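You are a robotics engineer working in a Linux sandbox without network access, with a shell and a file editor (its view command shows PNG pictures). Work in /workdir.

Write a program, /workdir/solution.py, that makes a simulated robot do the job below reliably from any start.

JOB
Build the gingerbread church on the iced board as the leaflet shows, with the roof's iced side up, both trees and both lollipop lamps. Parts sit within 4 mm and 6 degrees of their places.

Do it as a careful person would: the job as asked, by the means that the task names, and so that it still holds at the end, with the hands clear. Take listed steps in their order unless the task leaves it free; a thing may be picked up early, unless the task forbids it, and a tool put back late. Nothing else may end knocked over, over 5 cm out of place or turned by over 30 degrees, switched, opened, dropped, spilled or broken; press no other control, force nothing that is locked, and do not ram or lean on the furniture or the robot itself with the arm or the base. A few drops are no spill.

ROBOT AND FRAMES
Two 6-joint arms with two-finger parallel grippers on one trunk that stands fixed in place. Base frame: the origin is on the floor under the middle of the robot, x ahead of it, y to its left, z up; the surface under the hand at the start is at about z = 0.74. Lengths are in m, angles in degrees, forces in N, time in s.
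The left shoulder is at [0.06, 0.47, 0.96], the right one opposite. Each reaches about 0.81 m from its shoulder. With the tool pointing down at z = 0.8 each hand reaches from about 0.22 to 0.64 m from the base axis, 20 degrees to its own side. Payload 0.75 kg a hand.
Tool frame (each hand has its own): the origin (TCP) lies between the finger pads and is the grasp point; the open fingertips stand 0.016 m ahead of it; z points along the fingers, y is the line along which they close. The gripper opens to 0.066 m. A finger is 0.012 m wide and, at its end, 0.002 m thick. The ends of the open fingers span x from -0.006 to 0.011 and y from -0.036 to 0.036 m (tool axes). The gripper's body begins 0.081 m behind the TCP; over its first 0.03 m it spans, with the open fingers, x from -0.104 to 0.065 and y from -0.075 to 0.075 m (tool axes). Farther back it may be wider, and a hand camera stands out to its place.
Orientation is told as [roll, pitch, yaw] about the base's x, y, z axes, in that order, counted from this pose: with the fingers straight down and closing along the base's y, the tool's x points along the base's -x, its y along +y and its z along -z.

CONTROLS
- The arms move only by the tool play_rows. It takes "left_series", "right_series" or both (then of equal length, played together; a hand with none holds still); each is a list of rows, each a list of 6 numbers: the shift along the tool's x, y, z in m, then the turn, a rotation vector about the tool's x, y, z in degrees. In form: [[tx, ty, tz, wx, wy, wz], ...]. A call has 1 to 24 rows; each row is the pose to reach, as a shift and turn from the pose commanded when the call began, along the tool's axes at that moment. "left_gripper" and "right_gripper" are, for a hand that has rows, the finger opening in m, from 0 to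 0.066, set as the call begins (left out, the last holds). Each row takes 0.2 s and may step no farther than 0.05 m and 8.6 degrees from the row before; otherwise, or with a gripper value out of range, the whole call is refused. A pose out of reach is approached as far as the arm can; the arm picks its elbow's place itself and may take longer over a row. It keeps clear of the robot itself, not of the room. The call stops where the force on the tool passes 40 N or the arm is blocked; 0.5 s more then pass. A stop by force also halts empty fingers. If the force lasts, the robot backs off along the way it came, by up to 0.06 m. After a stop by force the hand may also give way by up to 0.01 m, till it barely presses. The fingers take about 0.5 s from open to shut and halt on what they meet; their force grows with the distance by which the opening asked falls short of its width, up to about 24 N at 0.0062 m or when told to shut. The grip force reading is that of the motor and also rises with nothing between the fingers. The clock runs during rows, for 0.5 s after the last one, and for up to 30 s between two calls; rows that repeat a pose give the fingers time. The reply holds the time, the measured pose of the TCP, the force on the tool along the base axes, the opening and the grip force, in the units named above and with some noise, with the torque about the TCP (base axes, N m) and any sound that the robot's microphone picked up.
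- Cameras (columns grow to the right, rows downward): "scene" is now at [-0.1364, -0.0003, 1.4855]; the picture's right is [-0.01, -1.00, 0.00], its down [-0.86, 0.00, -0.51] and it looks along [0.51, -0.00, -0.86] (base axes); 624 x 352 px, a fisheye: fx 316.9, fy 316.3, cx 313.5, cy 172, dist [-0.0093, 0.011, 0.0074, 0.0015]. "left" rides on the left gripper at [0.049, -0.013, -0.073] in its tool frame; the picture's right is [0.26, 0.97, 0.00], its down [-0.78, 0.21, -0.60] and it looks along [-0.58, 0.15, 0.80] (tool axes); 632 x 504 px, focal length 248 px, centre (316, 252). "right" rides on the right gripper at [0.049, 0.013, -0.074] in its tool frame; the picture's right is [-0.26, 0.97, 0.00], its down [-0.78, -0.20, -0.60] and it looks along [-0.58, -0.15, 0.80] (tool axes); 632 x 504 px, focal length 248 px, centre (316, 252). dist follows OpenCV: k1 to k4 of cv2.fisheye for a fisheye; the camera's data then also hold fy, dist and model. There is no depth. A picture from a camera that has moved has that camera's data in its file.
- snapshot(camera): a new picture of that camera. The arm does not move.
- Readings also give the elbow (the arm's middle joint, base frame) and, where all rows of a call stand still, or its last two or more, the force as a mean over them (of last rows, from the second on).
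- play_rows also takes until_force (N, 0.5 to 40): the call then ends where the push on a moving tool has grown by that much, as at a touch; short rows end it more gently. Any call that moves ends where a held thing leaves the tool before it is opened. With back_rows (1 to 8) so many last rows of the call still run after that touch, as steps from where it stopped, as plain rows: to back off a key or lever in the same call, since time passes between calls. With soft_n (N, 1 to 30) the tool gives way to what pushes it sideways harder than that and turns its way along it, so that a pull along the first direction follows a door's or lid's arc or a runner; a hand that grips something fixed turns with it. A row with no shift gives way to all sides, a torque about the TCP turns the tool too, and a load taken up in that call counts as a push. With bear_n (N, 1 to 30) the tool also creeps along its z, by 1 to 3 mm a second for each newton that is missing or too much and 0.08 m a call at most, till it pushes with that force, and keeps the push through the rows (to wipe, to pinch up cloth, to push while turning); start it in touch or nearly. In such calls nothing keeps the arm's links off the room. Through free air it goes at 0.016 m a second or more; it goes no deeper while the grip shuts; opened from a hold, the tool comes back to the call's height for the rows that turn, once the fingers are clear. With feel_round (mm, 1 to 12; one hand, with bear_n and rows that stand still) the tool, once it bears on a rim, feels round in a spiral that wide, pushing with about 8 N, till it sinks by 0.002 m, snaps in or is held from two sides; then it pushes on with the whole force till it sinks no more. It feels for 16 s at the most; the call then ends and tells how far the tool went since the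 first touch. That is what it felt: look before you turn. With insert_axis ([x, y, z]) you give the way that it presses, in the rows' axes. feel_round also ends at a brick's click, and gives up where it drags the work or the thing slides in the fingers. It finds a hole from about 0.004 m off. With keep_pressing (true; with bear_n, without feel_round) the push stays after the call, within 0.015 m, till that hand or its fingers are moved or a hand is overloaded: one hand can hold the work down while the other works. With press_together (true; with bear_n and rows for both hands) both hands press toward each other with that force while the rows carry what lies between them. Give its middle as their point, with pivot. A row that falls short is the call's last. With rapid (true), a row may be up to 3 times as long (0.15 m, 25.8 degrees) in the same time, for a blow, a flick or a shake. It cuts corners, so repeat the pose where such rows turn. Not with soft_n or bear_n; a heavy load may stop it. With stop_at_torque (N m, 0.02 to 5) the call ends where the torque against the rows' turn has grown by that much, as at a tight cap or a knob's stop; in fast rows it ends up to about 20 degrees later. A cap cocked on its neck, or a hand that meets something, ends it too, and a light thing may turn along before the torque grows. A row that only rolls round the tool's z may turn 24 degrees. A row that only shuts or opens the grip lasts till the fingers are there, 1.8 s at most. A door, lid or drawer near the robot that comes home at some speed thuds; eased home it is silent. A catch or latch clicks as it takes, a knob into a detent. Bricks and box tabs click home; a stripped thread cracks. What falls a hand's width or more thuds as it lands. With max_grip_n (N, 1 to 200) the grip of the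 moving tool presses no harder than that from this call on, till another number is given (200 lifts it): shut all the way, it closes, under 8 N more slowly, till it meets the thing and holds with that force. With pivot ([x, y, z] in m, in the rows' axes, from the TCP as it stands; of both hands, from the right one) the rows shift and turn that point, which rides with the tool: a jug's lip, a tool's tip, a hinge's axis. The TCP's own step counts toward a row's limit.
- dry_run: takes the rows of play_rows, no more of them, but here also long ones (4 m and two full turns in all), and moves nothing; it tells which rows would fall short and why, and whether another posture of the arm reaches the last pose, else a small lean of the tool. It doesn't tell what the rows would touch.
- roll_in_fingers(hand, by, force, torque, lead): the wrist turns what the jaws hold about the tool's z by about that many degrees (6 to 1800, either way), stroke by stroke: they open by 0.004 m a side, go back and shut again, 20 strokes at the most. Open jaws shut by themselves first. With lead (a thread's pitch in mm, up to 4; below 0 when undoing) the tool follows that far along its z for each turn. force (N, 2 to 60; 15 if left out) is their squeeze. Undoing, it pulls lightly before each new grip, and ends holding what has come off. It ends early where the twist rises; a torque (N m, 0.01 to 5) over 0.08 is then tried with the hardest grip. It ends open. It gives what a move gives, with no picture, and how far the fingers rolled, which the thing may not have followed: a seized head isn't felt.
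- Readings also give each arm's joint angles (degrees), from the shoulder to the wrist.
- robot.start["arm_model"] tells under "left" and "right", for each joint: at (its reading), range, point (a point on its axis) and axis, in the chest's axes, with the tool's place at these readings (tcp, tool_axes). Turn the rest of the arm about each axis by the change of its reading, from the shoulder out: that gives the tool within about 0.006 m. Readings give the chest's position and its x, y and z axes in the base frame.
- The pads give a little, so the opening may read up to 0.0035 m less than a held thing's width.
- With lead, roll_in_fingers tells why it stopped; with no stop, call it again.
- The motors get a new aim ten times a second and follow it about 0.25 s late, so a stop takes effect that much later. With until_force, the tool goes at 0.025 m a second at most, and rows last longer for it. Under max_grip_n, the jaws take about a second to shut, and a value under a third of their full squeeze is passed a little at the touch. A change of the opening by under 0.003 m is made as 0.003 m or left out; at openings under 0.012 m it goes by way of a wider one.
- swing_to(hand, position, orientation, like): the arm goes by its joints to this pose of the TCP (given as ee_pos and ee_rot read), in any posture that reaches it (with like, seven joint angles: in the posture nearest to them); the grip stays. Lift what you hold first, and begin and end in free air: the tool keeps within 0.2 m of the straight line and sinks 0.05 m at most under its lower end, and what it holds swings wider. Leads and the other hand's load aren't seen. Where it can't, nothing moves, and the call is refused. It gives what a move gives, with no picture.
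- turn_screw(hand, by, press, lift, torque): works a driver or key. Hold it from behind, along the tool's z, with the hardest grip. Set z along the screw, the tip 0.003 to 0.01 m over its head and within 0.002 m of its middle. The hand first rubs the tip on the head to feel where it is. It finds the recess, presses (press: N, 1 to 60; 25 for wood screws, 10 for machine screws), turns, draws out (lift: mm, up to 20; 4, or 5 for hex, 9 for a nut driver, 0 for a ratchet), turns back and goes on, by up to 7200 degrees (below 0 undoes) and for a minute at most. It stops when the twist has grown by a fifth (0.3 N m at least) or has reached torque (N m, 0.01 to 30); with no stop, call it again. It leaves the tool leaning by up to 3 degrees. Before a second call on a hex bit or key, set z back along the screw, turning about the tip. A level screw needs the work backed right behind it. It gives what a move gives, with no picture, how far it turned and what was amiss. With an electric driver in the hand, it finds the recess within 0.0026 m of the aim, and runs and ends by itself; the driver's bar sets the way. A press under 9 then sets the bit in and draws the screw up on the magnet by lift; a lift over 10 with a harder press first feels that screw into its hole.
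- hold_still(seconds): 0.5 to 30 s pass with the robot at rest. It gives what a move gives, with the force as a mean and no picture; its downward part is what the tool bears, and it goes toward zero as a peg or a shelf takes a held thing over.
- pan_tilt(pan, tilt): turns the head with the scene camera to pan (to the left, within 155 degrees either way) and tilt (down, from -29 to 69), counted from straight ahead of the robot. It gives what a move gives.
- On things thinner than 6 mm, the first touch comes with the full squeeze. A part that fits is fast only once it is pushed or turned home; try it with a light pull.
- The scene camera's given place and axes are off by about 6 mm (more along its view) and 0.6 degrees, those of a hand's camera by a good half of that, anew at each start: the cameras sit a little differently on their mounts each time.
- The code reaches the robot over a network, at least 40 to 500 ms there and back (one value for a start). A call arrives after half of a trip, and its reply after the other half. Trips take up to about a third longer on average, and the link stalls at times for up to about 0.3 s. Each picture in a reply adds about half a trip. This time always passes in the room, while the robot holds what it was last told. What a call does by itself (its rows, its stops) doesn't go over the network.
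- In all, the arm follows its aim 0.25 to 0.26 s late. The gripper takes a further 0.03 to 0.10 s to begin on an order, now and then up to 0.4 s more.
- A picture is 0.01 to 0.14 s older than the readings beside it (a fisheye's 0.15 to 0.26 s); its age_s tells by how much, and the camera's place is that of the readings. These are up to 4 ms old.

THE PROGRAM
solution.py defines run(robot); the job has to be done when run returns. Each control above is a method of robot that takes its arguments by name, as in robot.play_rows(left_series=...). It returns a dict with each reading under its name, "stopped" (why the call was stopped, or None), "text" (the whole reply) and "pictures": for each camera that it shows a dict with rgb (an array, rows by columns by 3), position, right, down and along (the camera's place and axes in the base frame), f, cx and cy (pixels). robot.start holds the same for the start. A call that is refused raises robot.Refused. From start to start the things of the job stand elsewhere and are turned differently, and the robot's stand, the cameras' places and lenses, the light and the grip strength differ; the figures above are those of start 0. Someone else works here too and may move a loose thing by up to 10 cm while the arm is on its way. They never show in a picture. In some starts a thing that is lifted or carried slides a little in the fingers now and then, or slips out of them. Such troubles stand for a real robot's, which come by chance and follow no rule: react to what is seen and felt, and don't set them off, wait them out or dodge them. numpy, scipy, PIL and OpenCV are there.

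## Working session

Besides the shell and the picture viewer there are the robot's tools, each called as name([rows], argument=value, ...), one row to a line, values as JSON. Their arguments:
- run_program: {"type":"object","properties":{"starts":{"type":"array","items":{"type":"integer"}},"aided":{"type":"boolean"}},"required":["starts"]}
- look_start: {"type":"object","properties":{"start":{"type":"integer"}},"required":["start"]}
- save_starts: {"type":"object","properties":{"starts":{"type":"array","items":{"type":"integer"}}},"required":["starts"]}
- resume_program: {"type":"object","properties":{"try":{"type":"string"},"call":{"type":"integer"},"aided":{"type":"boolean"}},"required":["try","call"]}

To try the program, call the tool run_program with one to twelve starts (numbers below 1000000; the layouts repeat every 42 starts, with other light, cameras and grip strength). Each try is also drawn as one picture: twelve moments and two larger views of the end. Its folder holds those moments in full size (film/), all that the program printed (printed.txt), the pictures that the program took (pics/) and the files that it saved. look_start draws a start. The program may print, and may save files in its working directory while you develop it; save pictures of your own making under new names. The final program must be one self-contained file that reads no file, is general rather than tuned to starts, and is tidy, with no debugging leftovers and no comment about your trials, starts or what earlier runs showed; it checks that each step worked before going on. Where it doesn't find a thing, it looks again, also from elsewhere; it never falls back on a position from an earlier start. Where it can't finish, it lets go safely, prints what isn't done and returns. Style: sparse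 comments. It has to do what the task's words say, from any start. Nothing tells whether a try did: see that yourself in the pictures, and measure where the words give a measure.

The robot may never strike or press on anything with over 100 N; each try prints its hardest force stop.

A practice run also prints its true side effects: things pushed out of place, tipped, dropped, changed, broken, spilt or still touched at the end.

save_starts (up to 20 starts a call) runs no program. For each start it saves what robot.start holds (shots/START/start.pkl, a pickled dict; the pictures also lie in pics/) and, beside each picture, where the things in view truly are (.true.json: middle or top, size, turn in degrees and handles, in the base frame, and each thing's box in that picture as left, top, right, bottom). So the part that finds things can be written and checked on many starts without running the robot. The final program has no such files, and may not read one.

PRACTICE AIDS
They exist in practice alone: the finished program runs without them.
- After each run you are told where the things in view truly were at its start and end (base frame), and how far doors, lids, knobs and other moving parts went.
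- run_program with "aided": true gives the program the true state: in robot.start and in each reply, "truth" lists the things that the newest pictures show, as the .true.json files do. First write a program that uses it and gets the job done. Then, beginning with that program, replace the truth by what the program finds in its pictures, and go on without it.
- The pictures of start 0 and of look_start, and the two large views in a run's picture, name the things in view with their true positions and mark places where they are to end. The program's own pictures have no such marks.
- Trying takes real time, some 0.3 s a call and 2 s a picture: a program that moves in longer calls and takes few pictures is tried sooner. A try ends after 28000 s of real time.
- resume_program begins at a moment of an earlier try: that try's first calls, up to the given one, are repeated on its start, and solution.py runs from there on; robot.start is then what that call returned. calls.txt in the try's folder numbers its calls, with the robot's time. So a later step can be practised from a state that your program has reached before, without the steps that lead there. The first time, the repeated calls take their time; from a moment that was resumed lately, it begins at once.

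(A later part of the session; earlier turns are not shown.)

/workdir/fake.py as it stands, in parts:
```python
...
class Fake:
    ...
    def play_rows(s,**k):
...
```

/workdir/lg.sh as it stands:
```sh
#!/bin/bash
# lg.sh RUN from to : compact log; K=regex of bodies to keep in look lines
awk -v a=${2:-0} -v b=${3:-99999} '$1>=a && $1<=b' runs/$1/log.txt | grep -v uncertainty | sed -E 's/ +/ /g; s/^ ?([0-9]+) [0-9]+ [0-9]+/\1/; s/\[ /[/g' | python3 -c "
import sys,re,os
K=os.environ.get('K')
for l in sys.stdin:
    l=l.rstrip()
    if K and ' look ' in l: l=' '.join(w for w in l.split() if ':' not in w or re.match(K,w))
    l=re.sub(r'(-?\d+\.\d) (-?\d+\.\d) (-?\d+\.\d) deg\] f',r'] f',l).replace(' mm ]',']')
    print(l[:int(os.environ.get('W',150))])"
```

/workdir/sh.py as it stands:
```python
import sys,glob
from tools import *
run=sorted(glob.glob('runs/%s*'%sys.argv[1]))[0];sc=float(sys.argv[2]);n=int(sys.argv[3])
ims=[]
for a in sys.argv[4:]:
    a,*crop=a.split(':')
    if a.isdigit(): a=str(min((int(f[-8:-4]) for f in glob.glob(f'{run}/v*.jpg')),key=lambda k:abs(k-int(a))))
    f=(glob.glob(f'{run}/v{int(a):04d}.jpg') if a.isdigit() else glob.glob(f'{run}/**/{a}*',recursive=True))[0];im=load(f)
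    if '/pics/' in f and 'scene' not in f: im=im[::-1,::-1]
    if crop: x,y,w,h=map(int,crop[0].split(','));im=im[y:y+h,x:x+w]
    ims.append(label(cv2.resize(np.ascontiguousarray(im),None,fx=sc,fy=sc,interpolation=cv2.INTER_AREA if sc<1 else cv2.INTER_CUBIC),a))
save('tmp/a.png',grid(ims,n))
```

run_program(starts=[3,6,10,14,24,28,38,39,41,8], aided=true)

```text
start 3: the program ran to its end; ended at 107 s after 40 calls; force stops 0; side effects: none; picture: runs/039_start3/film.png
truly, at the start (base frame, m): iced cake board middle [0.405, 0.03, 0.751], turned -90.0 degrees; gingerbread gable middle [0.46, 0.43, 0.804], turned 0.0 degrees; nave wall middle [0.46, 0.296, 0.781], turned 0.0 degrees; roof panel middle [0.29, 0.43, 0.785], turned 0.0 degrees; tower wall middle [0.506, -0.162, 0.81], turned 5.0 degrees; tower wall middle [0.517, -0.296, 0.81], turned 5.0 degrees; cookie tree half middle [0.391, -0.172, 0.779], turned 5.0 degrees; cookie tree half middle [0.402, -0.306, 0.785], turned 5.0 degrees; lollipop middle [0.267, 0.218, 0.757], turned -19.0 degrees; gingerbread gable middle [0.46, 0.364, 0.804], turned 0.0 degrees; nave wall middle [0.46, 0.23, 0.781], turned 0.0 degrees; roof panel middle [0.29, 0.364, 0.785], turned 0.0 degrees; tower wall middle [0.511, -0.228, 0.81], turned 5.0 degrees; tower wall middle [0.523, -0.362, 0.81], turned 5.0 degrees; cookie tree half middle [0.397, -0.238, 0.779], turned 5.0 degrees; cookie tree half middle [0.408, -0.371, 0.785], turned 5.0 degrees
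truly, at the end (base frame, m): iced cake board middle [0.377, 0.019, 0.751], turned -91.0 degrees; gingerbread gable middle [0.46, 0.43, 0.804], turned 0.0 degrees; nave wall middle [0.46, 0.296, 0.781], turned 0.0 degrees; roof panel middle [0.29, 0.43, 0.785], turned 0.0 degrees; tower wall middle [0.506, -0.162, 0.81], turned 5.0 degrees; tower wall middle [0.517, -0.296, 0.81], turned 5.0 degrees; cookie tree half middle [0.391, -0.172, 0.779], turned 5.0 degrees; cookie tree half middle [0.402, -0.306, 0.785], turned 5.0 degrees; lollipop middle [0.267, 0.218, 0.757], turned -19.0 degrees; gingerbread gable middle [0.46, 0.364, 0.804], turned 0.0 degrees; nave wall middle [0.46, 0.23, 0.781], turned 0.0 degrees; roof panel middle [0.29, 0.364, 0.785], turned 0.0 degrees; tower wall middle [0.511, -0.228, 0.81], turned 5.0 degrees; tower wall middle [0.523, -0.362, 0.81], turned 5.0 degrees; cookie tree half middle [0.397, -0.238, 0.779], turned 5.0 degrees; cookie tree half middle [0.408, -0.371, 0.785], turned 5.0 degrees
calls 40 real 207 s cpu 47

start 6: the program ran to its end; ended at 216 s after 72 calls; force stops 0; side effects: none; picture: runs/039_start6/film.png
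truly, at the start (base frame, m): iced cake board middle [0.502, 0.041, 0.751], turned -89.0 degrees; gingerbread gable middle [0.56, 0.43, 0.804], turned 0.0 degrees; nave wall middle [0.56, 0.296, 0.781], turned 0.0 degrees; roof panel middle [0.39, 0.43, 0.785], turned 0.0 degrees; tower wall middle [0.571, -0.163, 0.81], turned 1.0 degrees; tower wall middle [0.574, -0.297, 0.81], turned 1.0 degrees; cookie tree half middle [0.456, -0.165, 0.779], turned 1.0 degrees; cookie tree half middle [0.459, -0.299, 0.785], turned 1.0 degrees; lollipop middle [0.316, 0.172, 0.746], turned 38.0 degrees; gingerbread gable middle [0.56, 0.364, 0.804], turned 0.0 degrees; nave wall middle [0.56, 0.23, 0.781], turned 0.0 degrees; roof panel middle [0.39, 0.364, 0.785], turned 0.0 degrees; tower wall middle [0.573, -0.229, 0.81], turned 1.0 degrees; tower wall middle [0.575, -0.363, 0.81], turned 1.0 degrees; cookie tree half middle [0.458, -0.231, 0.779], turned 1.0 degrees; cookie tree half middle [0.46, -0.365, 0.785], turned 1.0 degrees
truly, at the end (base frame, m): iced cake board middle [0.394, 0.043, 0.751], turned -89.0 degrees; gingerbread gable middle [0.56, 0.43, 0.804], turned 0.0 degrees; nave wall middle [0.56, 0.296, 0.781], turned 0.0 degrees; roof panel middle [0.39, 0.43, 0.785], turned 0.0 degrees; tower wall middle [0.571, -0.163, 0.81], turned 1.0 degrees; tower wall middle [0.574, -0.297, 0.81], turned 1.0 degrees; cookie tree half middle [0.456, -0.165, 0.779], turned 1.0 degrees; cookie tree half middle [0.459, -0.299, 0.785], turned 1.0 degrees; lollipop middle [0.566, 0.514, 0.746], turned -131.0 degrees; gingerbread gable middle [0.56, 0.364, 0.804], turned 0.0 degrees; nave wall middle [0.56, 0.23, 0.781], turned 0.0 degrees; roof panel middle [0.39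, 0.364, 0.785], turned 0.0 degrees; tower wall middle [0.573, -0.229, 0.81], turned 1.0 degrees; tower wall middle [0.575, -0.363, 0.81], turned 1.0 degrees; cookie tree half middle [0.458, -0.231, 0.779], turned 1.0 degrees; cookie tree half middle [0.46, -0.365, 0.785], turned 1.0 degrees
calls 72 real 253 s cpu 54

start 10: the program ran to its end; ended at 197 s after 68 calls; force stops 0; side effects: none; picture: runs/039_start10/film.png
truly, at the start (base frame, m): iced cake board middle [0.474, 0.139, 0.751], turned -90.0 degrees; gingerbread gable middle [0.51, 0.53, 0.804], turned 0.0 degrees; nave wall middle [0.51, 0.396, 0.781], turned 0.0 degrees; roof panel middle [0.34, 0.53, 0.785], turned 0.0 degrees; tower wall middle [0.522, -0.067, 0.81], turned 0.0 degrees; tower wall middle [0.522, -0.201, 0.81], turned 0.0 degrees; cookie tree half middle [0.407, -0.067, 0.779], turned 0.0 degrees; cookie tree half middle [0.407, -0.201, 0.785], turned 0.0 degrees; lollipop middle [0.323, 0.317, 0.757], turned -32.0 degrees; gingerbread gable middle [0.51, 0.464, 0.804], turned 0.0 degrees; nave wall middle [0.51, 0.33, 0.781], turned 0.0 degrees; roof panel middle [0.34, 0.464, 0.785], turned 0.0 degrees; tower wall middle [0.522, -0.133, 0.81], turned 0.0 degrees; tower wall middle [0.522, -0.267, 0.81], turned 0.0 degrees; cookie tree half middle [0.407, -0.133, 0.779], turned 0.0 degrees; cookie tree half middle [0.407, -0.267, 0.785], turned 0.0 degrees
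truly, at the end (base frame, m): iced cake board middle [0.356, 0.14, 0.751], turned -90.0 degrees; gingerbread gable middle [0.51, 0.53, 0.804], turned 0.0 degrees; nave wall middle [0.51, 0.396, 0.781], turned 0.0 degrees; roof panel middle [0.34, 0.53, 0.785], turned 0.0 degrees; tower wall middle [0.522, -0.067, 0.81], turned 0.0 degrees; tower wall middle [0.522, -0.201, 0.81], turned 0.0 degrees; cookie tree half middle [0.407, -0.067, 0.779], turned 0.0 degrees; cookie tree half middle [0.407, -0.201, 0.785], turned 0.0 degrees; lollipop middle [0.323, 0.317, 0.757], turned -32.0 degrees; gingerbread gable middle [0.51, 0.464, 0.804], turned 0.0 degrees; nave wall middle [0.51, 0.33, 0.781], turned 0.0 degrees; roof panel middle [0.34, 0.464, 0.785], turned 0.0 degrees; tower wall middle [0.522, -0.133, 0.81], turned 0.0 degrees; tower wall middle [0.522, -0.267, 0.81], turned 0.0 degrees; cookie tree half middle [0.407, -0.133, 0.779], turned 0.0 degrees; cookie tree half middle [0.407, -0.267, 0.785], turned 0.0 degrees
calls 68 real 235 s cpu 50

start 14: the program ran to its end; ended at 286 s after 101 calls; force stops 0; side effects: none; picture: runs/039_start14/film.png
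truly, at the start (base frame, m): iced cake board middle [0.459, -0.025, 0.751], turned -89.0 degrees; gingerbread gable middle [0.51, 0.38, 0.804], turned 0.0 degrees; nave wall middle [0.51, 0.246, 0.781], turned 0.0 degrees; roof panel middle [0.34, 0.38, 0.785], turned 0.0 degrees; tower wall middle [0.532, -0.215, 0.81], turned 1.0 degrees; tower wall middle [0.534, -0.349, 0.81], turned 1.0 degrees; cookie tree half middle [0.417, -0.216, 0.779], turned 1.0 degrees; cookie tree half middle [0.419, -0.35, 0.785], turned 1.0 degrees; lollipop middle [0.361, 0.123, 0.749], turned 100.0 degrees; gingerbread gable middle [0.51, 0.314, 0.804], turned 0.0 degrees; nave wall middle [0.51, 0.18, 0.781], turned 0.0 degrees; roof panel middle [0.34, 0.314, 0.785], turned 0.0 degrees; tower wall middle [0.533, -0.281, 0.81], turned 1.0 degrees; tower wall middle [0.534, -0.415, 0.81], turned 1.0 degrees; cookie tree half middle [0.418, -0.282, 0.779], turned 1.0 degrees; cookie tree half middle [0.419, -0.416, 0.785], turned 1.0 degrees
truly, at the end (base frame, m): iced cake board middle [0.36, -0.022, 0.751], turned -88.0 degrees; gingerbread gable middle [0.51, 0.38, 0.804], turned 0.0 degrees; nave wall middle [0.51, 0.246, 0.781], turned 0.0 degrees; roof panel middle [0.34, 0.38, 0.785], turned 0.0 degrees; tower wall middle [0.532, -0.215, 0.81], turned 1.0 degrees; tower wall middle [0.534, -0.349, 0.81], turned 1.0 degrees; cookie tree half middle [0.417, -0.216, 0.779], turned 1.0 degrees; cookie tree half middle [0.419, -0.35, 0.785], turned 1.0 degrees; lollipop middle [0.404, 0.477, 0.749], turned 74.0 degrees; gingerbread gable middle [0.51, 0.314, 0.804], turned 0.0 degrees; nave wall middle [0.51, 0.18, 0.781], turned 0.0 degrees; roof panel middle [0.34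, 0.314, 0.785], turned 0.0 degrees; tower wall middle [0.533, -0.281, 0.81], turned 1.0 degrees; tower wall middle [0.534, -0.415, 0.81], turned 1.0 degrees; cookie tree half middle [0.418, -0.282, 0.779], turned 1.0 degrees; cookie tree half middle [0.419, -0.416, 0.785], turned 1.0 degrees
calls 101 real 288 s cpu 60

start 24: the program ran to its end; ended at 120 s after 50 calls; force stops 0; side effects: none; picture: runs/039_start24/film.png
truly, at the start (base frame, m): iced cake board middle [0.455, 0.08, 0.751], turned -90.0 degrees; gingerbread gable middle [0.51, 0.48, 0.804], turned 0.0 degrees; nave wall middle [0.51, 0.346, 0.781], turned 0.0 degrees; roof panel middle [0.34, 0.48, 0.785], turned 0.0 degrees; tower wall middle [0.559, -0.119, 0.81], turned 2.0 degrees; tower wall middle [0.565, -0.253, 0.81], turned 2.0 degrees; cookie tree half middle [0.444, -0.124, 0.779], turned 2.0 degrees; cookie tree half middle [0.45, -0.258, 0.785], turned 2.0 degrees; lollipop middle [0.394, 0.282, 0.757], turned 125.0 degrees; gingerbread gable middle [0.51, 0.414, 0.804], turned 0.0 degrees; nave wall middle [0.51, 0.28, 0.781], turned 0.0 degrees; roof panel middle [0.34, 0.414, 0.785], turned 0.0 degrees; tower wall middle [0.562, -0.185, 0.81], turned 2.0 degrees; tower wall middle [0.567, -0.319, 0.81], turned 2.0 degrees; cookie tree half middle [0.447, -0.19, 0.779], turned 2.0 degrees; cookie tree half middle [0.452, -0.324, 0.785], turned 2.0 degrees
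truly, at the end (base frame, m): iced cake board middle [0.36, 0.08, 0.751], turned -90.0 degrees; gingerbread gable middle [0.51, 0.48, 0.804], turned 0.0 degrees; nave wall middle [0.51, 0.346, 0.781], turned 0.0 degrees; roof panel middle [0.34, 0.48, 0.785], turned 0.0 degrees; tower wall middle [0.559, -0.119, 0.81], turned 2.0 degrees; tower wall middle [0.565, -0.253, 0.81], turned 2.0 degrees; cookie tree half middle [0.444, -0.124, 0.779], turned 2.0 degrees; cookie tree half middle [0.45, -0.258, 0.785], turned 2.0 degrees; lollipop middle [0.394, 0.282, 0.757], turned 125.0 degrees; gingerbread gable middle [0.51, 0.414, 0.804], turned 0.0 degrees; nave wall middle [0.51, 0.28, 0.781], turned 0.0 degrees; roof panel middle [0.34, 0.414, 0.785], turned 0.0 degrees; tower wall middle [0.562, -0.185, 0.81], turned 2.0 degrees; tower wall middle [0.567, -0.319, 0.81], turned 2.0 degrees; cookie tree half middle [0.447, -0.19, 0.779], turned 2.0 degrees; cookie tree half middle [0.452, -0.324, 0.785], turned 2.0 degrees
calls 50 real 195 s cpu 41

start 28: the program ran to its end; ended at 199 s after 75 calls; force stops 0; side effects: church lamp broken; picture: runs/039_start28/film.png
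truly, at the start (base frame, m): iced cake board middle [0.489, 0.032, 0.751], turned -88.0 degrees; gingerbread gable middle [0.51, 0.43, 0.804], turned 0.0 degrees; nave wall middle [0.51, 0.296, 0.781], turned 0.0 degrees; roof panel middle [0.34, 0.43, 0.785], turned 0.0 degrees; tower wall middle [0.534, -0.166, 0.81], turned 2.0 degrees; tower wall middle [0.54, -0.299, 0.81], turned 2.0 degrees; cookie tree half middle [0.419, -0.17, 0.779], turned 2.0 degrees; cookie tree half middle [0.425, -0.304, 0.785], turned 2.0 degrees; lollipop middle [0.298, 0.191, 0.751], turned 145.0 degrees; gingerbread gable middle [0.51, 0.364, 0.804], turned 0.0 degrees; nave wall middle [0.51, 0.23, 0.781], turned 0.0 degrees; roof panel middle [0.34, 0.364, 0.785], turned 0.0 degrees; tower wall middle [0.537, -0.232, 0.81], turned 2.0 degrees; tower wall middle [0.543, -0.365, 0.81], turned 2.0 degrees; cookie tree half middle [0.422, -0.236, 0.779], turned 2.0 degrees; cookie tree half middle [0.428, -0.37, 0.785], turned 2.0 degrees
truly, at the end (base frame, m): iced cake board middle [0.367, 0.044, 0.751], turned -80.0 degrees; gingerbread gable middle [0.51, 0.43, 0.804], turned 0.0 degrees; nave wall middle [0.51, 0.296, 0.781], turned 0.0 degrees; roof panel middle [0.34, 0.43, 0.785], turned 0.0 degrees; tower wall middle [0.534, -0.166, 0.81], turned 2.0 degrees; tower wall middle [0.54, -0.299, 0.81], turned 2.0 degrees; cookie tree half middle [0.419, -0.17, 0.779], turned 2.0 degrees; cookie tree half middle [0.425, -0.304, 0.785], turned 2.0 degrees; gingerbread gable middle [0.51, 0.364, 0.804], turned 0.0 degrees; nave wall middle [0.51, 0.23, 0.781], turned 0.0 degrees; roof panel middle [0.34, 0.364, 0.785], turned 0.0 degrees; tower wall middle [0.537,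 -0.232, 0.81], turned 2.0 degrees; tower wall middle [0.543, -0.365, 0.81], turned 2.0 degrees; cookie tree half middle [0.422, -0.236, 0.779], turned 2.0 degrees; cookie tree half middle [0.428, -0.37, 0.785], turned 2.0 degrees; lollipop middle [0.345, 0.22, 0.757], turned 0.0 degrees
calls 75 real 239 s cpu 54

start 38: the program ran to its end; ended at 120 s after 46 calls; force stops 0; side effects: none; picture: runs/039_start38/film.png
truly, at the start (base frame, m): iced cake board middle [0.505, 0.13, 0.751], turned -90.0 degrees; gingerbread gable middle [0.56, 0.53, 0.804], turned 0.0 degrees; nave wall middle [0.56, 0.396, 0.781], turned 0.0 degrees; roof panel middle [0.39, 0.53, 0.785], turned 0.0 degrees; tower wall middle [0.585, -0.061, 0.81], turned 6.0 degrees; tower wall middle [0.598, -0.194, 0.81], turned 6.0 degrees; cookie tree half middle [0.471, -0.072, 0.779], turned 6.0 degrees; cookie tree half middle [0.484, -0.205, 0.785], turned 6.0 degrees; lollipop middle [0.379, 0.307, 0.757], turned 89.0 degrees; gingerbread gable middle [0.56, 0.464, 0.804], turned 0.0 degrees; nave wall middle [0.56, 0.33, 0.781], turned 0.0 degrees; roof panel middle [0.39, 0.464, 0.785], turned 0.0 degrees; tower wall middle [0.592, -0.126, 0.81], turned 6.0 degrees; tower wall middle [0.605, -0.26, 0.81], turned 6.0 degrees; cookie tree half middle [0.477, -0.138, 0.779], turned 6.0 degrees; cookie tree half middle [0.49, -0.271, 0.785], turned 6.0 degrees
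truly, at the end (base frame, m): iced cake board middle [0.393, 0.131, 0.751], turned -90.0 degrees; gingerbread gable middle [0.56, 0.53, 0.804], turned 0.0 degrees; nave wall middle [0.56, 0.396, 0.781], turned 0.0 degrees; roof panel middle [0.39, 0.53, 0.785], turned 0.0 degrees; tower wall middle [0.585, -0.061, 0.81], turned 6.0 degrees; tower wall middle [0.598, -0.194, 0.81], turned 6.0 degrees; cookie tree half middle [0.471, -0.072, 0.779], turned 6.0 degrees; cookie tree half middle [0.484, -0.205, 0.785], turned 6.0 degrees; lollipop middle [0.379, 0.307, 0.757], turned 89.0 degrees; gingerbread gable middle [0.56, 0.464, 0.804], turned 0.0 degrees; nave wall middle [0.56, 0.33, 0.781], turned 0.0 degrees; roof panel middle [0.39, 0.464, 0.785], turned 0.0 degrees; tower wall middle [0.592, -0.126, 0.81], turned 6.0 degrees; tower wall middle [0.605, -0.26, 0.81], turned 6.0 degrees; cookie tree half middle [0.477, -0.138, 0.779], turned 6.0 degrees; cookie tree half middle [0.49, -0.271, 0.785], turned 6.0 degrees
calls 46 real 192 s cpu 38

start 39: the program ran to its end; ended at 120 s after 46 calls; force stops 0; side effects: none; picture: runs/039_start39/film.png
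truly, at the start (base frame, m): iced cake board middle [0.474, 0.181, 0.751], turned -89.0 degrees; gingerbread gable middle [0.51, 0.58, 0.804], turned 0.0 degrees; nave wall middle [0.51, 0.446, 0.781], turned 0.0 degrees; roof panel middle [0.34, 0.58, 0.785], turned 0.0 degrees; tower wall middle [0.535, -0.013, 0.81], turned -1.0 degrees; tower wall middle [0.531, -0.147, 0.81], turned -1.0 degrees; cookie tree half middle [0.42, -0.011, 0.779], turned -1.0 degrees; cookie tree half middle [0.416, -0.145, 0.785], turned -1.0 degrees; gingerbread gable middle [0.51, 0.514, 0.804], turned 0.0 degrees; nave wall middle [0.51, 0.38, 0.781], turned 0.0 degrees; roof panel middle [0.34, 0.514, 0.785], turned 0.0 degrees; tower wall middle [0.533, -0.079, 0.81], turned -1.0 degrees; tower wall middle [0.53, -0.213, 0.81], turned -1.0 degrees; cookie tree half middle [0.418, -0.077, 0.779], turned -1.0 degrees; cookie tree half middle [0.415, -0.211, 0.785], turned -1.0 degrees; lollipop middle [0.321, 0.38, 0.757], turned -34.0 degrees
truly, at the end (base frame, m): iced cake board middle [0.352, 0.181, 0.751], turned -88.0 degrees; gingerbread gable middle [0.51, 0.58, 0.804], turned 0.0 degrees; nave wall middle [0.51, 0.446, 0.781], turned 0.0 degrees; roof panel middle [0.34, 0.58, 0.785], turned 0.0 degrees; tower wall middle [0.535, -0.013, 0.81], turned -1.0 degrees; tower wall middle [0.531, -0.147, 0.81], turned -1.0 degrees; cookie tree half middle [0.42, -0.011, 0.779], turned -1.0 degrees; cookie tree half middle [0.416, -0.145, 0.785], turned -1.0 degrees; gingerbread gable middle [0.51, 0.514, 0.804], turned 0.0 degrees; nave wall middle [0.51, 0.38, 0.781], turned 0.0 degrees; roof panel middle [0.34, 0.514, 0.785], turned 0.0 degrees; tower wall middle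 [0.533, -0.079, 0.81], turned -1.0 degrees; tower wall middle [0.53, -0.213, 0.81], turned -1.0 degrees; cookie tree half middle [0.418, -0.077, 0.779], turned -1.0 degrees; cookie tree half middle [0.415, -0.211, 0.785], turned -1.0 degrees; lollipop middle [0.321, 0.38, 0.757], turned -34.0 degrees
calls 46 real 200 s cpu 43

start 41: the program ran to its end; ended at 121 s after 46 calls; force stops 0; side effects: none; picture: runs/039_start41/film.png
truly, at the start (base frame, m): iced cake board middle [0.505, 0.08, 0.751], turned -90.0 degrees; gingerbread gable middle [0.56, 0.48, 0.804], turned 0.0 degrees; nave wall middle [0.56, 0.346, 0.781], turned 0.0 degrees; roof panel middle [0.39, 0.48, 0.785], turned 0.0 degrees; tower wall middle [0.591, -0.11, 0.81], turned 3.0 degrees; tower wall middle [0.599, -0.244, 0.81], turned 3.0 degrees; cookie tree half middle [0.477, -0.116, 0.779], turned 3.0 degrees; cookie tree half middle [0.484, -0.25, 0.785], turned 3.0 degrees; lollipop middle [0.436, 0.259, 0.751], turned 3.0 degrees; gingerbread gable middle [0.56, 0.414, 0.804], turned 0.0 degrees; nave wall middle [0.56, 0.28, 0.781], turned 0.0 degrees; roof panel middle [0.39, 0.414, 0.785], turned 0.0 degrees; tower wall middle [0.595, -0.176, 0.81], turned 3.0 degrees; tower wall middle [0.602, -0.31, 0.81], turned 3.0 degrees; cookie tree half middle [0.48, -0.182, 0.779], turned 3.0 degrees; cookie tree half middle [0.487, -0.316, 0.785], turned 3.0 degrees
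truly, at the end (base frame, m): iced cake board middle [0.393, 0.08, 0.751], turned -91.0 degrees; gingerbread gable middle [0.56, 0.48, 0.804], turned 0.0 degrees; nave wall middle [0.56, 0.346, 0.781], turned 0.0 degrees; roof panel middle [0.39, 0.48, 0.785], turned 0.0 degrees; tower wall middle [0.591, -0.11, 0.81], turned 3.0 degrees; tower wall middle [0.599, -0.244, 0.81], turned 3.0 degrees; cookie tree half middle [0.477, -0.116, 0.779], turned 3.0 degrees; cookie tree half middle [0.484, -0.25, 0.785], turned 3.0 degrees; lollipop middle [0.436, 0.259, 0.751], turned 3.0 degrees; gingerbread gable middle [0.56, 0.414, 0.804], turned 0.0 degrees; nave wall middle [0.56, 0.28, 0.781], turned 0.0 degrees; roof panel middle [0.39, 0.414, 0.785], turned 0.0 degrees; tower wall middle [0.595, -0.176, 0.81], turned 3.0 degrees; tower wall middle [0.602, -0.31, 0.81], turned 3.0 degrees; cookie tree half middle [0.48, -0.182, 0.779], turned 3.0 degrees; cookie tree half middle [0.487, -0.316, 0.785], turned 3.0 degrees
calls 46 real 187 s cpu 37

start 8: the program ran to its end; ended at 121 s after 46 calls; force stops 0; side effects: none; picture: runs/039_start8/film.png
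truly, at the start (base frame, m): iced cake board middle [0.497, 0.036, 0.751], turned -92.0 degrees; gingerbread gable middle [0.56, 0.43, 0.804], turned 0.0 degrees; nave wall middle [0.56, 0.296, 0.781], turned 0.0 degrees; roof panel middle [0.39, 0.43, 0.785], turned 0.0 degrees; tower wall middle [0.59, -0.169, 0.81], turned -2.0 degrees; tower wall middle [0.586, -0.303, 0.81], turned -2.0 degrees; cookie tree half middle [0.475, -0.166, 0.779], turned -2.0 degrees; cookie tree half middle [0.471, -0.3, 0.785], turned -2.0 degrees; lollipop middle [0.345, 0.264, 0.757], turned 82.0 degrees; gingerbread gable middle [0.56, 0.364, 0.804], turned 0.0 degrees; nave wall middle [0.56, 0.23, 0.781], turned 0.0 degrees; roof panel middle [0.39, 0.364, 0.785], turned 0.0 degrees; tower wall middle [0.588, -0.235, 0.81], turned -2.0 degrees; tower wall middle [0.584, -0.369, 0.81], turned -2.0 degrees; cookie tree half middle [0.473, -0.232, 0.779], turned -2.0 degrees; cookie tree half middle [0.469, -0.365, 0.785], turned -2.0 degrees
truly, at the end (base frame, m): iced cake board middle [0.399, 0.04, 0.751], turned -91.0 degrees; gingerbread gable middle [0.56, 0.43, 0.804], turned 0.0 degrees; nave wall middle [0.56, 0.296, 0.781], turned 0.0 degrees; roof panel middle [0.39, 0.43, 0.785], turned 0.0 degrees; tower wall middle [0.59, -0.169, 0.81], turned -2.0 degrees; tower wall middle [0.586, -0.303, 0.81], turned -2.0 degrees; cookie tree half middle [0.475, -0.166, 0.779], turned -2.0 degrees; cookie tree half middle [0.471, -0.3, 0.785], turned -2.0 degrees; lollipop middle [0.345, 0.264, 0.757], turned 82.0 degrees; gingerbread gable middle [0.56, 0.364, 0.804], turned 0.0 degrees; nave wall middle [0.56, 0.23, 0.781], turned 0.0 degrees; roof panel middle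 [0.39, 0.364, 0.785], turned 0.0 degrees; tower wall middle [0.588, -0.235, 0.81], turned -2.0 degrees; tower wall middle [0.584, -0.369, 0.81], turned -2.0 degrees; cookie tree half middle [0.473, -0.232, 0.779], turned -2.0 degrees; cookie tree half middle [0.469, -0.365, 0.785], turned -2.0 degrees
calls 46 real 199 s cpu 45
```

```bash
cd /workdir; for s in 28 14 10 3; do echo "--- $s"; K='lo2|bo0' W=170 ./lg.sh 039_start$s 0 200 | grep -v "look [lr]$" | grep -v anchor | awk '$1>9' | grep -v "^[0-9]* look [lr] (" | cut -c1-170 | head -70; done
```

```text
--- 28
10 hunt lollipop [339. 221. 748.] 0.79 [-0.02 -1. 0.05] - (11.8s)
12 look l lo21:81/83
12 hunt lollipop [293. 192. 744.] 0.82 [0.5 0.84 0.22] [4.7 -1.1 6.6] tilt 74 yaw 145.0 (4.6s)
16 look l bo0:65/627
18 look l bo0:69/614
20 look l bo0:65/590
20 hunt cap [298. -194. 757.] 0.67 [0.01 0.02 1. ] - (8.9s)
25 hunt spire [361. -475. 751.] 0.77 [0.14 -0.98 -0.13] - (4.3s)
29 look r bo0:65/576
31 look r bo0:60/655 lo22:86/40
33 look r bo0:62/616
34 survey
36 look l bo0:65/414 lo21:72/123 lo22:78/122
38 look l bo0:72/260 lo21:80/126 lo22:79/119
38 confirm lollipop True true-est [6.2 0.4 -0.4] tilt 74 yaw 145.0 (6.5s)
41 look l bo0:77/36 lo21:72/97 lo22:77/132
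42 grip l 16 -> 16.1
43 line l off [-0.6 0.4 -0.9] f [0.7 -0.4 1. ]
44 line l off [-0.1 0.5 -0.4] f [0.7 0.1 1.4]
45 grip l 0 -> 2.9
45 take lollipop [-0.2 0.0 2.4 mm 0.0 -0.0 -0.0 deg] (5.8s)
46 line l off [1.3 -0.3 0.5] f [-0.2 -0.2 -3.9]
49 line l off [-0.5 -0.4 -0.9] f [-0.1 0. 2.7]
49 lose lollipop
50 grip l 6.1 -> 6.2
51 grip l 20 -> 20.2
52 line l off [-0.6 0.0 0.5] f [-0.5 -0.2 -3.5]
54 hunt lollipop [442. 519. 738.] 0.76 [-0.96 0.28 0.09] [4. 4.6 7.7] tilt 83 yaw -108.0
56 look l lo22:65/109
59 look l lo22:78/91
62 look l lo22:60/120
62 confirm lollipop True true-est [4.8 1.2 1. ] tilt 83 yaw -108.0 (12.4s)
62 search lollipop (16.5s)
65 look l bo0:71/310 lo21:77/135
66 grip l 34 -> 33.0
67 line l off [-0.3 -0.0 -0.8] f [0. -1.1 1.9]
68 line l off [-1.2 0.6 -1.1] f [-1.8 0.9 1.8]
69 grip l 0 -> 17.2
70 line l off [3.6 0.4 1.2] f [4.1 -5.4 -3.5]
72 grip l 40 -> 39.5
73 line l off [1.2 0.6 0.1] f [0.2 0.5 -3.8]
74 look l bo0:72/238 lo21:66/23
75 draw_board_near [359.1 44.02 750.8 ] -80.6 (63.7s)
75 draw_board_near [359.1 44.02 750.8 ] -80.6
75 draw_board_near [359.1 44.02 750.8 ] -80.6
75 end [array([-0.67, 0.19, 0.08, 1.42, 0.93, -4.14]), array([0.39, 0.33, -0.42, -1.66, 3.11, 2.7 ])]
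--- 14
10 hunt lollipop [362. 129. 747.] 0.78 [-0.98 -0.19 0.01] [-1.1 -5.9 2. ] tilt 90 yaw 100.0
12 look l lo21:78/55
14 look l lo21:64/46
16 look l bo0:61/463 lo21:83/34
18 look l bo0:61/478
20 look l bo0:59/603
20 hunt cap [307. -229. 754.] 0.59 [0.01 -0. 1. ] - (10.9s)
25 look REJECTED 0.43
27 hunt spire [312. -328. 787.] 0.77 [-0.01 0. 1. ] - (4.5s)
29 look REJECTED 0.30
31 look REJECTED 0.42
33 look r bo0:63/570
37 look l bo0:68/435 lo21:71/100
39 look l bo0:64/516 lo21:76/90
41 look l bo0:68/175 lo21:78/90
43 look l lo21:87/14
45 look l bo0:54/190 lo21:74/110
48 look l lo21:72/110
51 look r bo0:54/159
54 look r bo0:57/594 lo21:53/19
57 hunt lollipop [316. 409. 746.] 0.76 [-0.86 0.51 -0.06] -
59 look l lo22:54/117
62 look l lo22:75/116
62 confirm lollipop True true-est - (7.1s)
62 search lollipop (51.6s)
62 survey
65 look l bo0:60/178 lo21:76/104
65 confirm lollipop True true-est [3.9 -1.8 0.7] tilt 90 yaw 100.0
68 look l bo0:67/408 lo21:69/123
69 grip l 13 -> 13.0
70 line l off [-0.6 0.4 -1.0] f [-3.5 3.7 1.8]
71 line l off [0.3 0.4 -0.2] f [-3.3 3.6 2.5]
72 grip l 0 -> 3.3
72 take lollipop [0.0 0.0 0.6 mm 0.0 -0.0 0.0 deg] (5.4s)
73 line l off [-0.3 0.7 -1.0] f [0.2 -0.8 -3.5]
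77 line l off [-1.0 -1.3 -0.8] f [-0.5 0.3 2.6]
77 lose lollipop
78 grip l 6.5 -> 6.6
79 grip l 20 -> 19.8
80 line l off [-0.3 0.0 0.0] f [-0.4 -0.7 -3.3]
82 look l lo22:71/95
82 hunt lollipop [399. 480. 745.] 0.77 [-0.97 0.26 0.05] [4.9 -3.2 3.7] tilt 90 yaw 74.0
85 look l lo21:70/127 lo22:54/38
87 look l lo21:59/126 lo22:58/13
87 confirm lollipop True true-est [5. -0.1 2.5] tilt 90 yaw 74.0 (9.5s)
87 search lollipop (15.0s)
91 look l bo0:57/422
92 grip l 34 -> 33.2
93 line l off [0.3 0.4 0.4] f [-4. 3.8 2.1]
94 line l off [-0.2 1.0 -0.7] f [-4.2 5.5 1.6]
95 grip l 0 -> 17.8
96 line l off [3.2 1.8 -0.5] f [5. -5.2 -5. ]
98 grip l 40 -> 39.8
99 line l off [-0.6 1.2 -0.6] f [1.9 -3.4 -3.3]
100 look l bo0:57/422
101 draw_board_near [354.09 -19.2 749.66] -88.2 (65.0s)
101 draw_board_near [354.09 -19.2 749.66] -88.2
101 draw_board_near [354.09 -19.2 749.66] -88.2
101 end [array([-0.96, 0.3 , -0.37, 2.81, 1.9 , 3.11]), array([1.19, 0.3 , -0.54, -3.15, 0.94, 2.09])]
--- 10
10 hunt lollipop [325. 313. 749.] 0.77 [-0.53 -0.84 0.06] [-2.3 4.3 8.5] tilt 90 yaw -32.0 (11.3s)
12 look l lo21:81/93
12 hunt lollipop [290. 291. 750.] 0.79 [-0.24 0.97 0. ] [33.2 26.2 6.9] tilt 90 yaw -32.0 (4.8s)
16 look l bo0:67/563 (5.0s)
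18 look l bo0:65/603 lo21:76/69 lo22:78/86
20 look l bo0:56/621
25 hunt cap [286. -49. 758.] 0.71 [-0. 0.01 1. ] - (4.9s)
25 hunt spire [299. -200. 787.] 0.77 [0. 0.01 1. ] -
29 look r bo0:68/372 lo22:76/17
31 look r bo0:69/430 lo21:79/64 lo22:77/69
33 look r bo0:61/638 lo21:85/11
34 survey
36 look l bo0:60/375 lo21:77/101 lo22:78/92
36 confirm lollipop True true-est [36.3 24.7 0.5] tilt 90 yaw -32.0
38 look l bo0:66/78 lo21:78/125 lo22:77/134
39 grip l 20 -> 20.1
40 line l off [0.8 0.7 -0.0] f [0.8 -1.1 2.2]
41 line l off [0.4 -0.1 -0.3] f [0.1 -0.8 1.3]
42 grip l 0 -> 4.0
42 take lollipop [1.5 0.0 2.3 mm 0.0 0.3 -0.0 deg] (5.7s)
43 line l off [0.4 -0.4 0.4] f [1.1 -0.5 -4. ]
46 line l off [-1.0 -0.4 -1.2] f [-5.3 -3. 2.9]
46 lose lollipop
47 grip l 7.2 -> 7.6
48 grip l 20 -> 19.5
49 line l off [-0.9 -0.1 0.2] f [-0.6 0.6 -3.8]
51 hunt lollipop [384. 624. 745.] 0.80 [-0.97 -0.24 0.02] -
53 look l lo22:73/115
55 look l lo22:79/116
55 confirm lollipop True true-est - (5.6s)
55 search lollipop (10.5s)
58 look l bo0:66/341
59 grip l 34 -> 33.0
60 line l off [-0.4 0.6 -0.5] f [-4.5 4.2 2.2]
61 line l off [0.2 -0.1 -0.0] f [0.9 0.1 2.1]
62 grip l 0 -> 17.2
63 line l off [1.9 1.2 0.3] f [5.1 -4.8 -4.1]
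65 grip l 40 -> 40.3
66 line l off [-0.3 0.9 -1.4] f [-0.2 0.6 -3.7]
67 look l bo0:67/279 lo21:77/125
68 draw_board_near [350.5 140.84 750.38] -90.0 (49.6s)
68 draw_board_near [350.5 140.84 750.38] -90.0
68 draw_board_near [350.5 140.84 750.38] -90.0
68 end [array([0.23, -0.16, 0.27, -0.53, 0.65, 1.37]), array([0.13, 0.52, -0.68, -1.07, 2.5 , 0.13])]
--- 3
12 hunt lollipop [261. 212. 748.] 0.81 [-0.33 -0.94 0.03] [6. 6.5 9.4] tilt 90 yaw -19.0 (10.5s)
12 hunt lollipop [338. 214. 750.] 0.83 [0.16 -0.97 0.18] - (4.8s)
14 look l lo21:78/78
16 look l bo0:68/685 lo21:79/46 lo22:79/109
18 look l bo0:67/677 lo21:80/95
20 look l bo0:65/687
23 hunt cap [272. -179. 758.] 0.74 [0. 0.01 1. ] - (4.0s)
23 hunt spire [280. -285. 789.] 0.78 [-0. -0. 1.] - (4.6s)
29 look r bo0:59/630
31 look r bo0:56/708 lo21:79/86 lo22:75/74
33 look r bo0:58/611
34 survey
36 look l bo0:74/481 lo22:75/108
36 FAILED in close_on the board is not where it was
36 FAILED in draw_board_near the board is not where it was
39 look l bo0:67/611
39 confirm board True true-est [6. 2.3 -0.4] tilt 0 yaw -91.0 (4.9s)
39 draw_board_near [370.97 16.72 750.07] -90.9
40 draw_board_near [370.97 16.72 750.07] -90.9
40 end [array([0.8 , 0.12, -0.19, -3.2 , 1.01, -3.82]), array([-0.19, 0.53, -0.26, -0.57, 2.36, -1.13])]
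```

```bash
cd /workdir && python3 sh.py 039_start28 0.48 3 38 41 54 62 65 74; ls runs/039_start28 runs/039_start28/film; grep -n "!!" runs/039_start28/log.txt; cat runs/039_start28/printed.txt
```

```text
runs/039_start28:
calls.txt
film
film.png
log.txt
moves.pkl
pics
printed.txt
solution.py
v0010.jpg
v0012.jpg
v0014.jpg
v0016.jpg
v0018.jpg
v0020.jpg
v0023.jpg
v0025.jpg
v0027.jpg
v0029.jpg
v0031.jpg
v0033.jpg
v0036.jpg
v0038.jpg
v0041.jpg
v0054.jpg
v0056.jpg
v0059.jpg
v0062.jpg
v0065.jpg
v0074.jpg

runs/039_start28/film:
00_0s.png
01_7s.png
02_24s.png
03_42s.png
04_55s.png
05_72s.png
06_97s.png
07_111s.png
08_131s.png
09_151s.png
10_181s.png
11_199s.png
calls 75 real 239 s cpu 54
```

View /workdir/tmp/a.png

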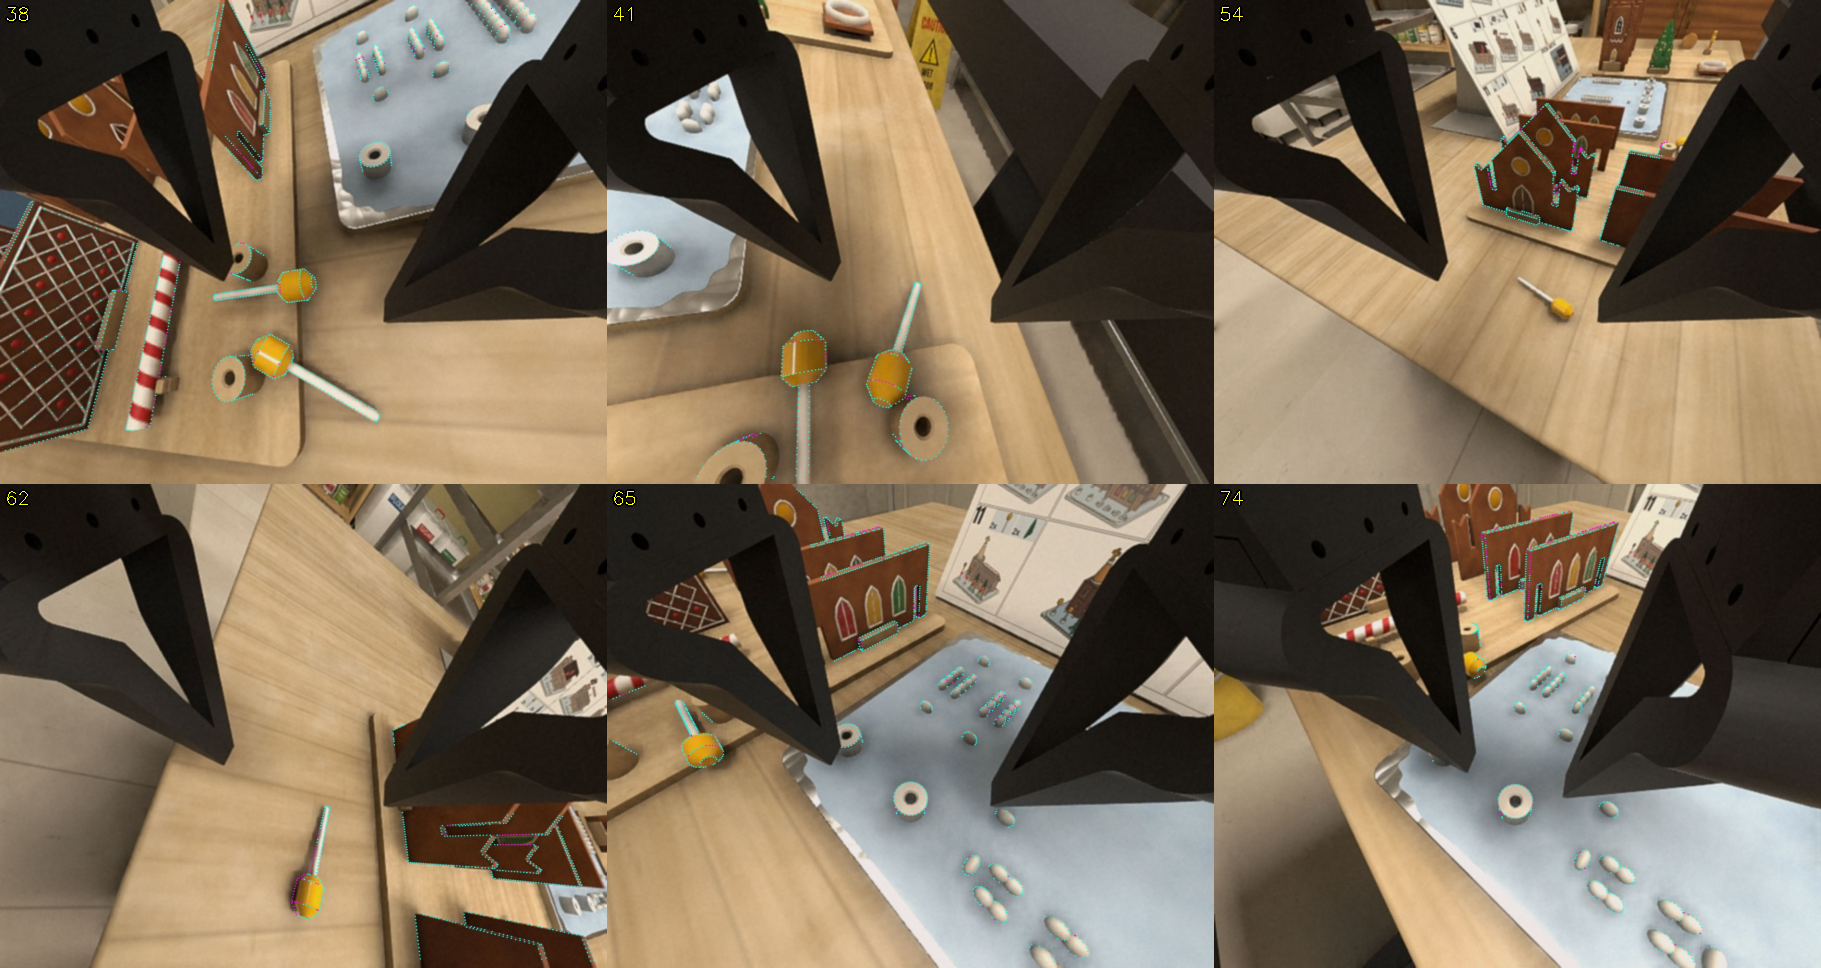

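View /workdir/runs/039_start28/film.png

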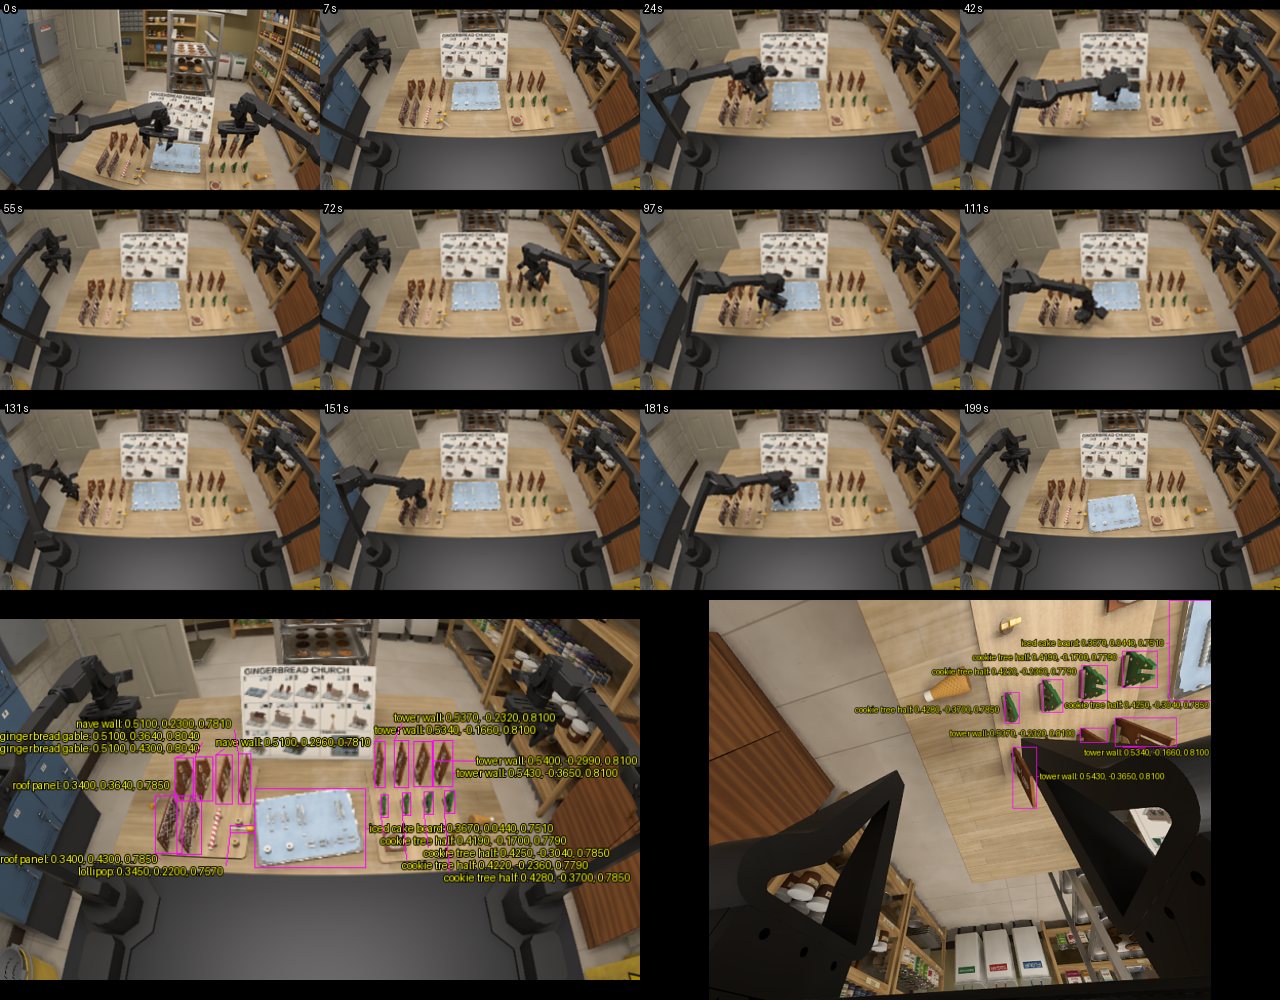

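```bash
cd /workdir && cp solution.py tmp/sol_039.py && printf 'def run(robot):\n    print(robot.start["left_opening"], robot.start["left_gripper_force"], robot.start.get("sound"))\n' > solution.py; for r in runs/03[6789]_start*; do grep -h -B1 -E "take lollipop" $r/log.txt 2>/dev/null | grep grip | awk -v r=$r '{printf "%s ", $NF} END{if(NR)print r}'; done; sed -n 40,52p runs/039_start28/calls.txt
```

```text
16.7 3.4 17.3 runs/038_start2
16.7 3.7 16.7 runs/038_start4
3.6 16.6 16.8 runs/038_start5
3.8 17.2 2.8 16.4 runs/038_start6
3.6 15.5 3.6 16.4 runs/038_start9
4.0 runs/039_start10
3.3 runs/039_start14
2.9 runs/039_start28
16.8 runs/039_start6
40 105.4 s play_rows
41 105.6 s snapshot
42 107.1 s play_rows
43 109.0 s play_rows
44 111.3 s play_rows
45 113.8 s play_rows
46 116.5 s play_rows
47 124.2 s play_rows
48 125.8 s play_rows
49 129.3 s play_rows
50 131.5 s play_rows
51 132.9 s play_rows
52 135.8 s play_rows
```

resume_program(try="039_start28", call=45, aided=true)

```text
start 28: the program ran to its end; ended at 114 s after 0 calls; force stops 0; side effects: church lamp broken; church lamp is still touched; picture: runs/040_start28/film.png
truly, at the start (base frame, m): iced cake board middle [0.489, 0.032, 0.751], turned -88.0 degrees; gingerbread gable middle [0.51, 0.43, 0.804], turned 0.0 degrees; nave wall middle [0.51, 0.296, 0.781], turned 0.0 degrees; roof panel middle [0.34, 0.43, 0.785], turned 0.0 degrees; tower wall middle [0.534, -0.166, 0.81], turned 2.0 degrees; tower wall middle [0.54, -0.299, 0.81], turned 2.0 degrees; cookie tree half middle [0.419, -0.17, 0.779], turned 2.0 degrees; cookie tree half middle [0.425, -0.304, 0.785], turned 2.0 degrees; lollipop middle [0.298, 0.191, 0.751], turned 145.0 degrees; gingerbread gable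 middle [0.51, 0.364, 0.804], turned 0.0 degrees; nave wall middle [0.51, 0.23, 0.781], turned 0.0 degrees; roof panel middle [0.34, 0.364, 0.785], turned 0.0 degrees; tower wall middle [0.537, -0.232, 0.81], turned 2.0 degrees; tower wall middle [0.543, -0.365, 0.81], turned 2.0 degrees; cookie tree half middle [0.422, -0.236, 0.779], turned 2.0 degrees; cookie tree half middle [0.428, -0.37, 0.785], turned 2.0 degrees
truly, at the end (base frame, m): iced cake board middle [0.489, 0.032, 0.751], turned -88.0 degrees; gingerbread gable middle [0.51, 0.43, 0.804], turned 0.0 degrees; nave wall middle [0.51, 0.296, 0.781], turned 0.0 degrees; roof panel middle [0.34, 0.43, 0.785], turned 0.0 degrees; tower wall middle [0.534, -0.166, 0.81], turned 2.0 degrees; tower wall middle [0.54, -0.299, 0.81], turned 2.0 degrees; cookie tree half middle [0.419, -0.17, 0.779], turned 2.0 degrees; cookie tree half middle [0.425, -0.304, 0.785], turned 2.0 degrees; lollipop middle [0.296, 0.191, 0.752], turned 146.0 degrees; gingerbread gable middle [0.51, 0.364, 0.804], turned 0.0 degrees; nave wall middle [0.51, 0.23, 0.781], turned 0.0 degrees; roof panel middle [0.34, 0.364, 0.785], turned 0.0 degrees; tower wall middle [0.537, -0.232, 0.81], turned 2.0 degrees; tower wall middle [0.543, -0.365, 0.81], turned 2.0 degrees; cookie tree half middle [0.422, -0.236, 0.779], turned 2.0 degrees; cookie tree half middle [0.428, -0.37, 0.785], turned 2.0 degrees
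0.0029 11.5 None
```

```bash
cd /workdir && cat > solution.py <<'EOF'
def run(robot):
    r = robot.play_rows(left_series=[[0] * 6] * 6, left_gripper=0.0013, max_grip_n=10)
    print(r['left_opening'], r['left_gripper_force'], r['left_ft_force'], r.get('sound'))
    r = robot.play_rows(left_series=[[0] * 6] * 3)
    print(r['left_opening'], r['left_gripper_force'], r['left_ft_force'], r.get('sound'))
    r = robot.play_rows(left_series=[[0, 0, -0.005 * k, 0, 0, 0] for k in range(1, 9)])
    print(r['left_opening'], r['left_gripper_force'], r['left_ft_force'], r.get('sound'))
EOF
K='lo2' ./lg.sh 038_start6 1000 2000 | grep -B8 -A3 "grip l 0 -> 2.8"
```

```text
1418 look l lo22:63/120
1418 confirm lollipop True true-est [7.7 0.1 -0.4] tilt 83 yaw -5.0 (14.6s)
1418 search lollipop (38.0s)
1418 plan l [-12. 3. 25.] dir [0.97 -0.25 -0. ] > r [0. 0. 65.] dir [-0.43 -0.25 -0.87] release [0.0 0.0 4.2 mm 0.0 0.0 -60.6 deg]
1420 look l lo22:60/113
1421 grip l 13 -> 12.0
1422 line l off [-0.0 0.9 1.0] f [0.9 -0.5 2.9]
1423 line l off [-0.3 1.4 0.3] f [0.8 -0.2 3. ]
1424 grip l 0 -> 2.8
1424 take lollipop [-1.9 -0.0 0.7 mm 0.0 -0.4 -0.0 deg] (9.3s)
1425 line l off [-0.7 1.3 0.0] f [-1.3 0.1 -3.6]
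1425 plan l [-11. 3. 23.] dir [0.97 -0.25 -0.01] > r [0. 0. 65.] dir [-0.35 -0.35 -0.87] release [0.0 0.0 4.2 mm 0.0 0.0 -75.0 deg]
```

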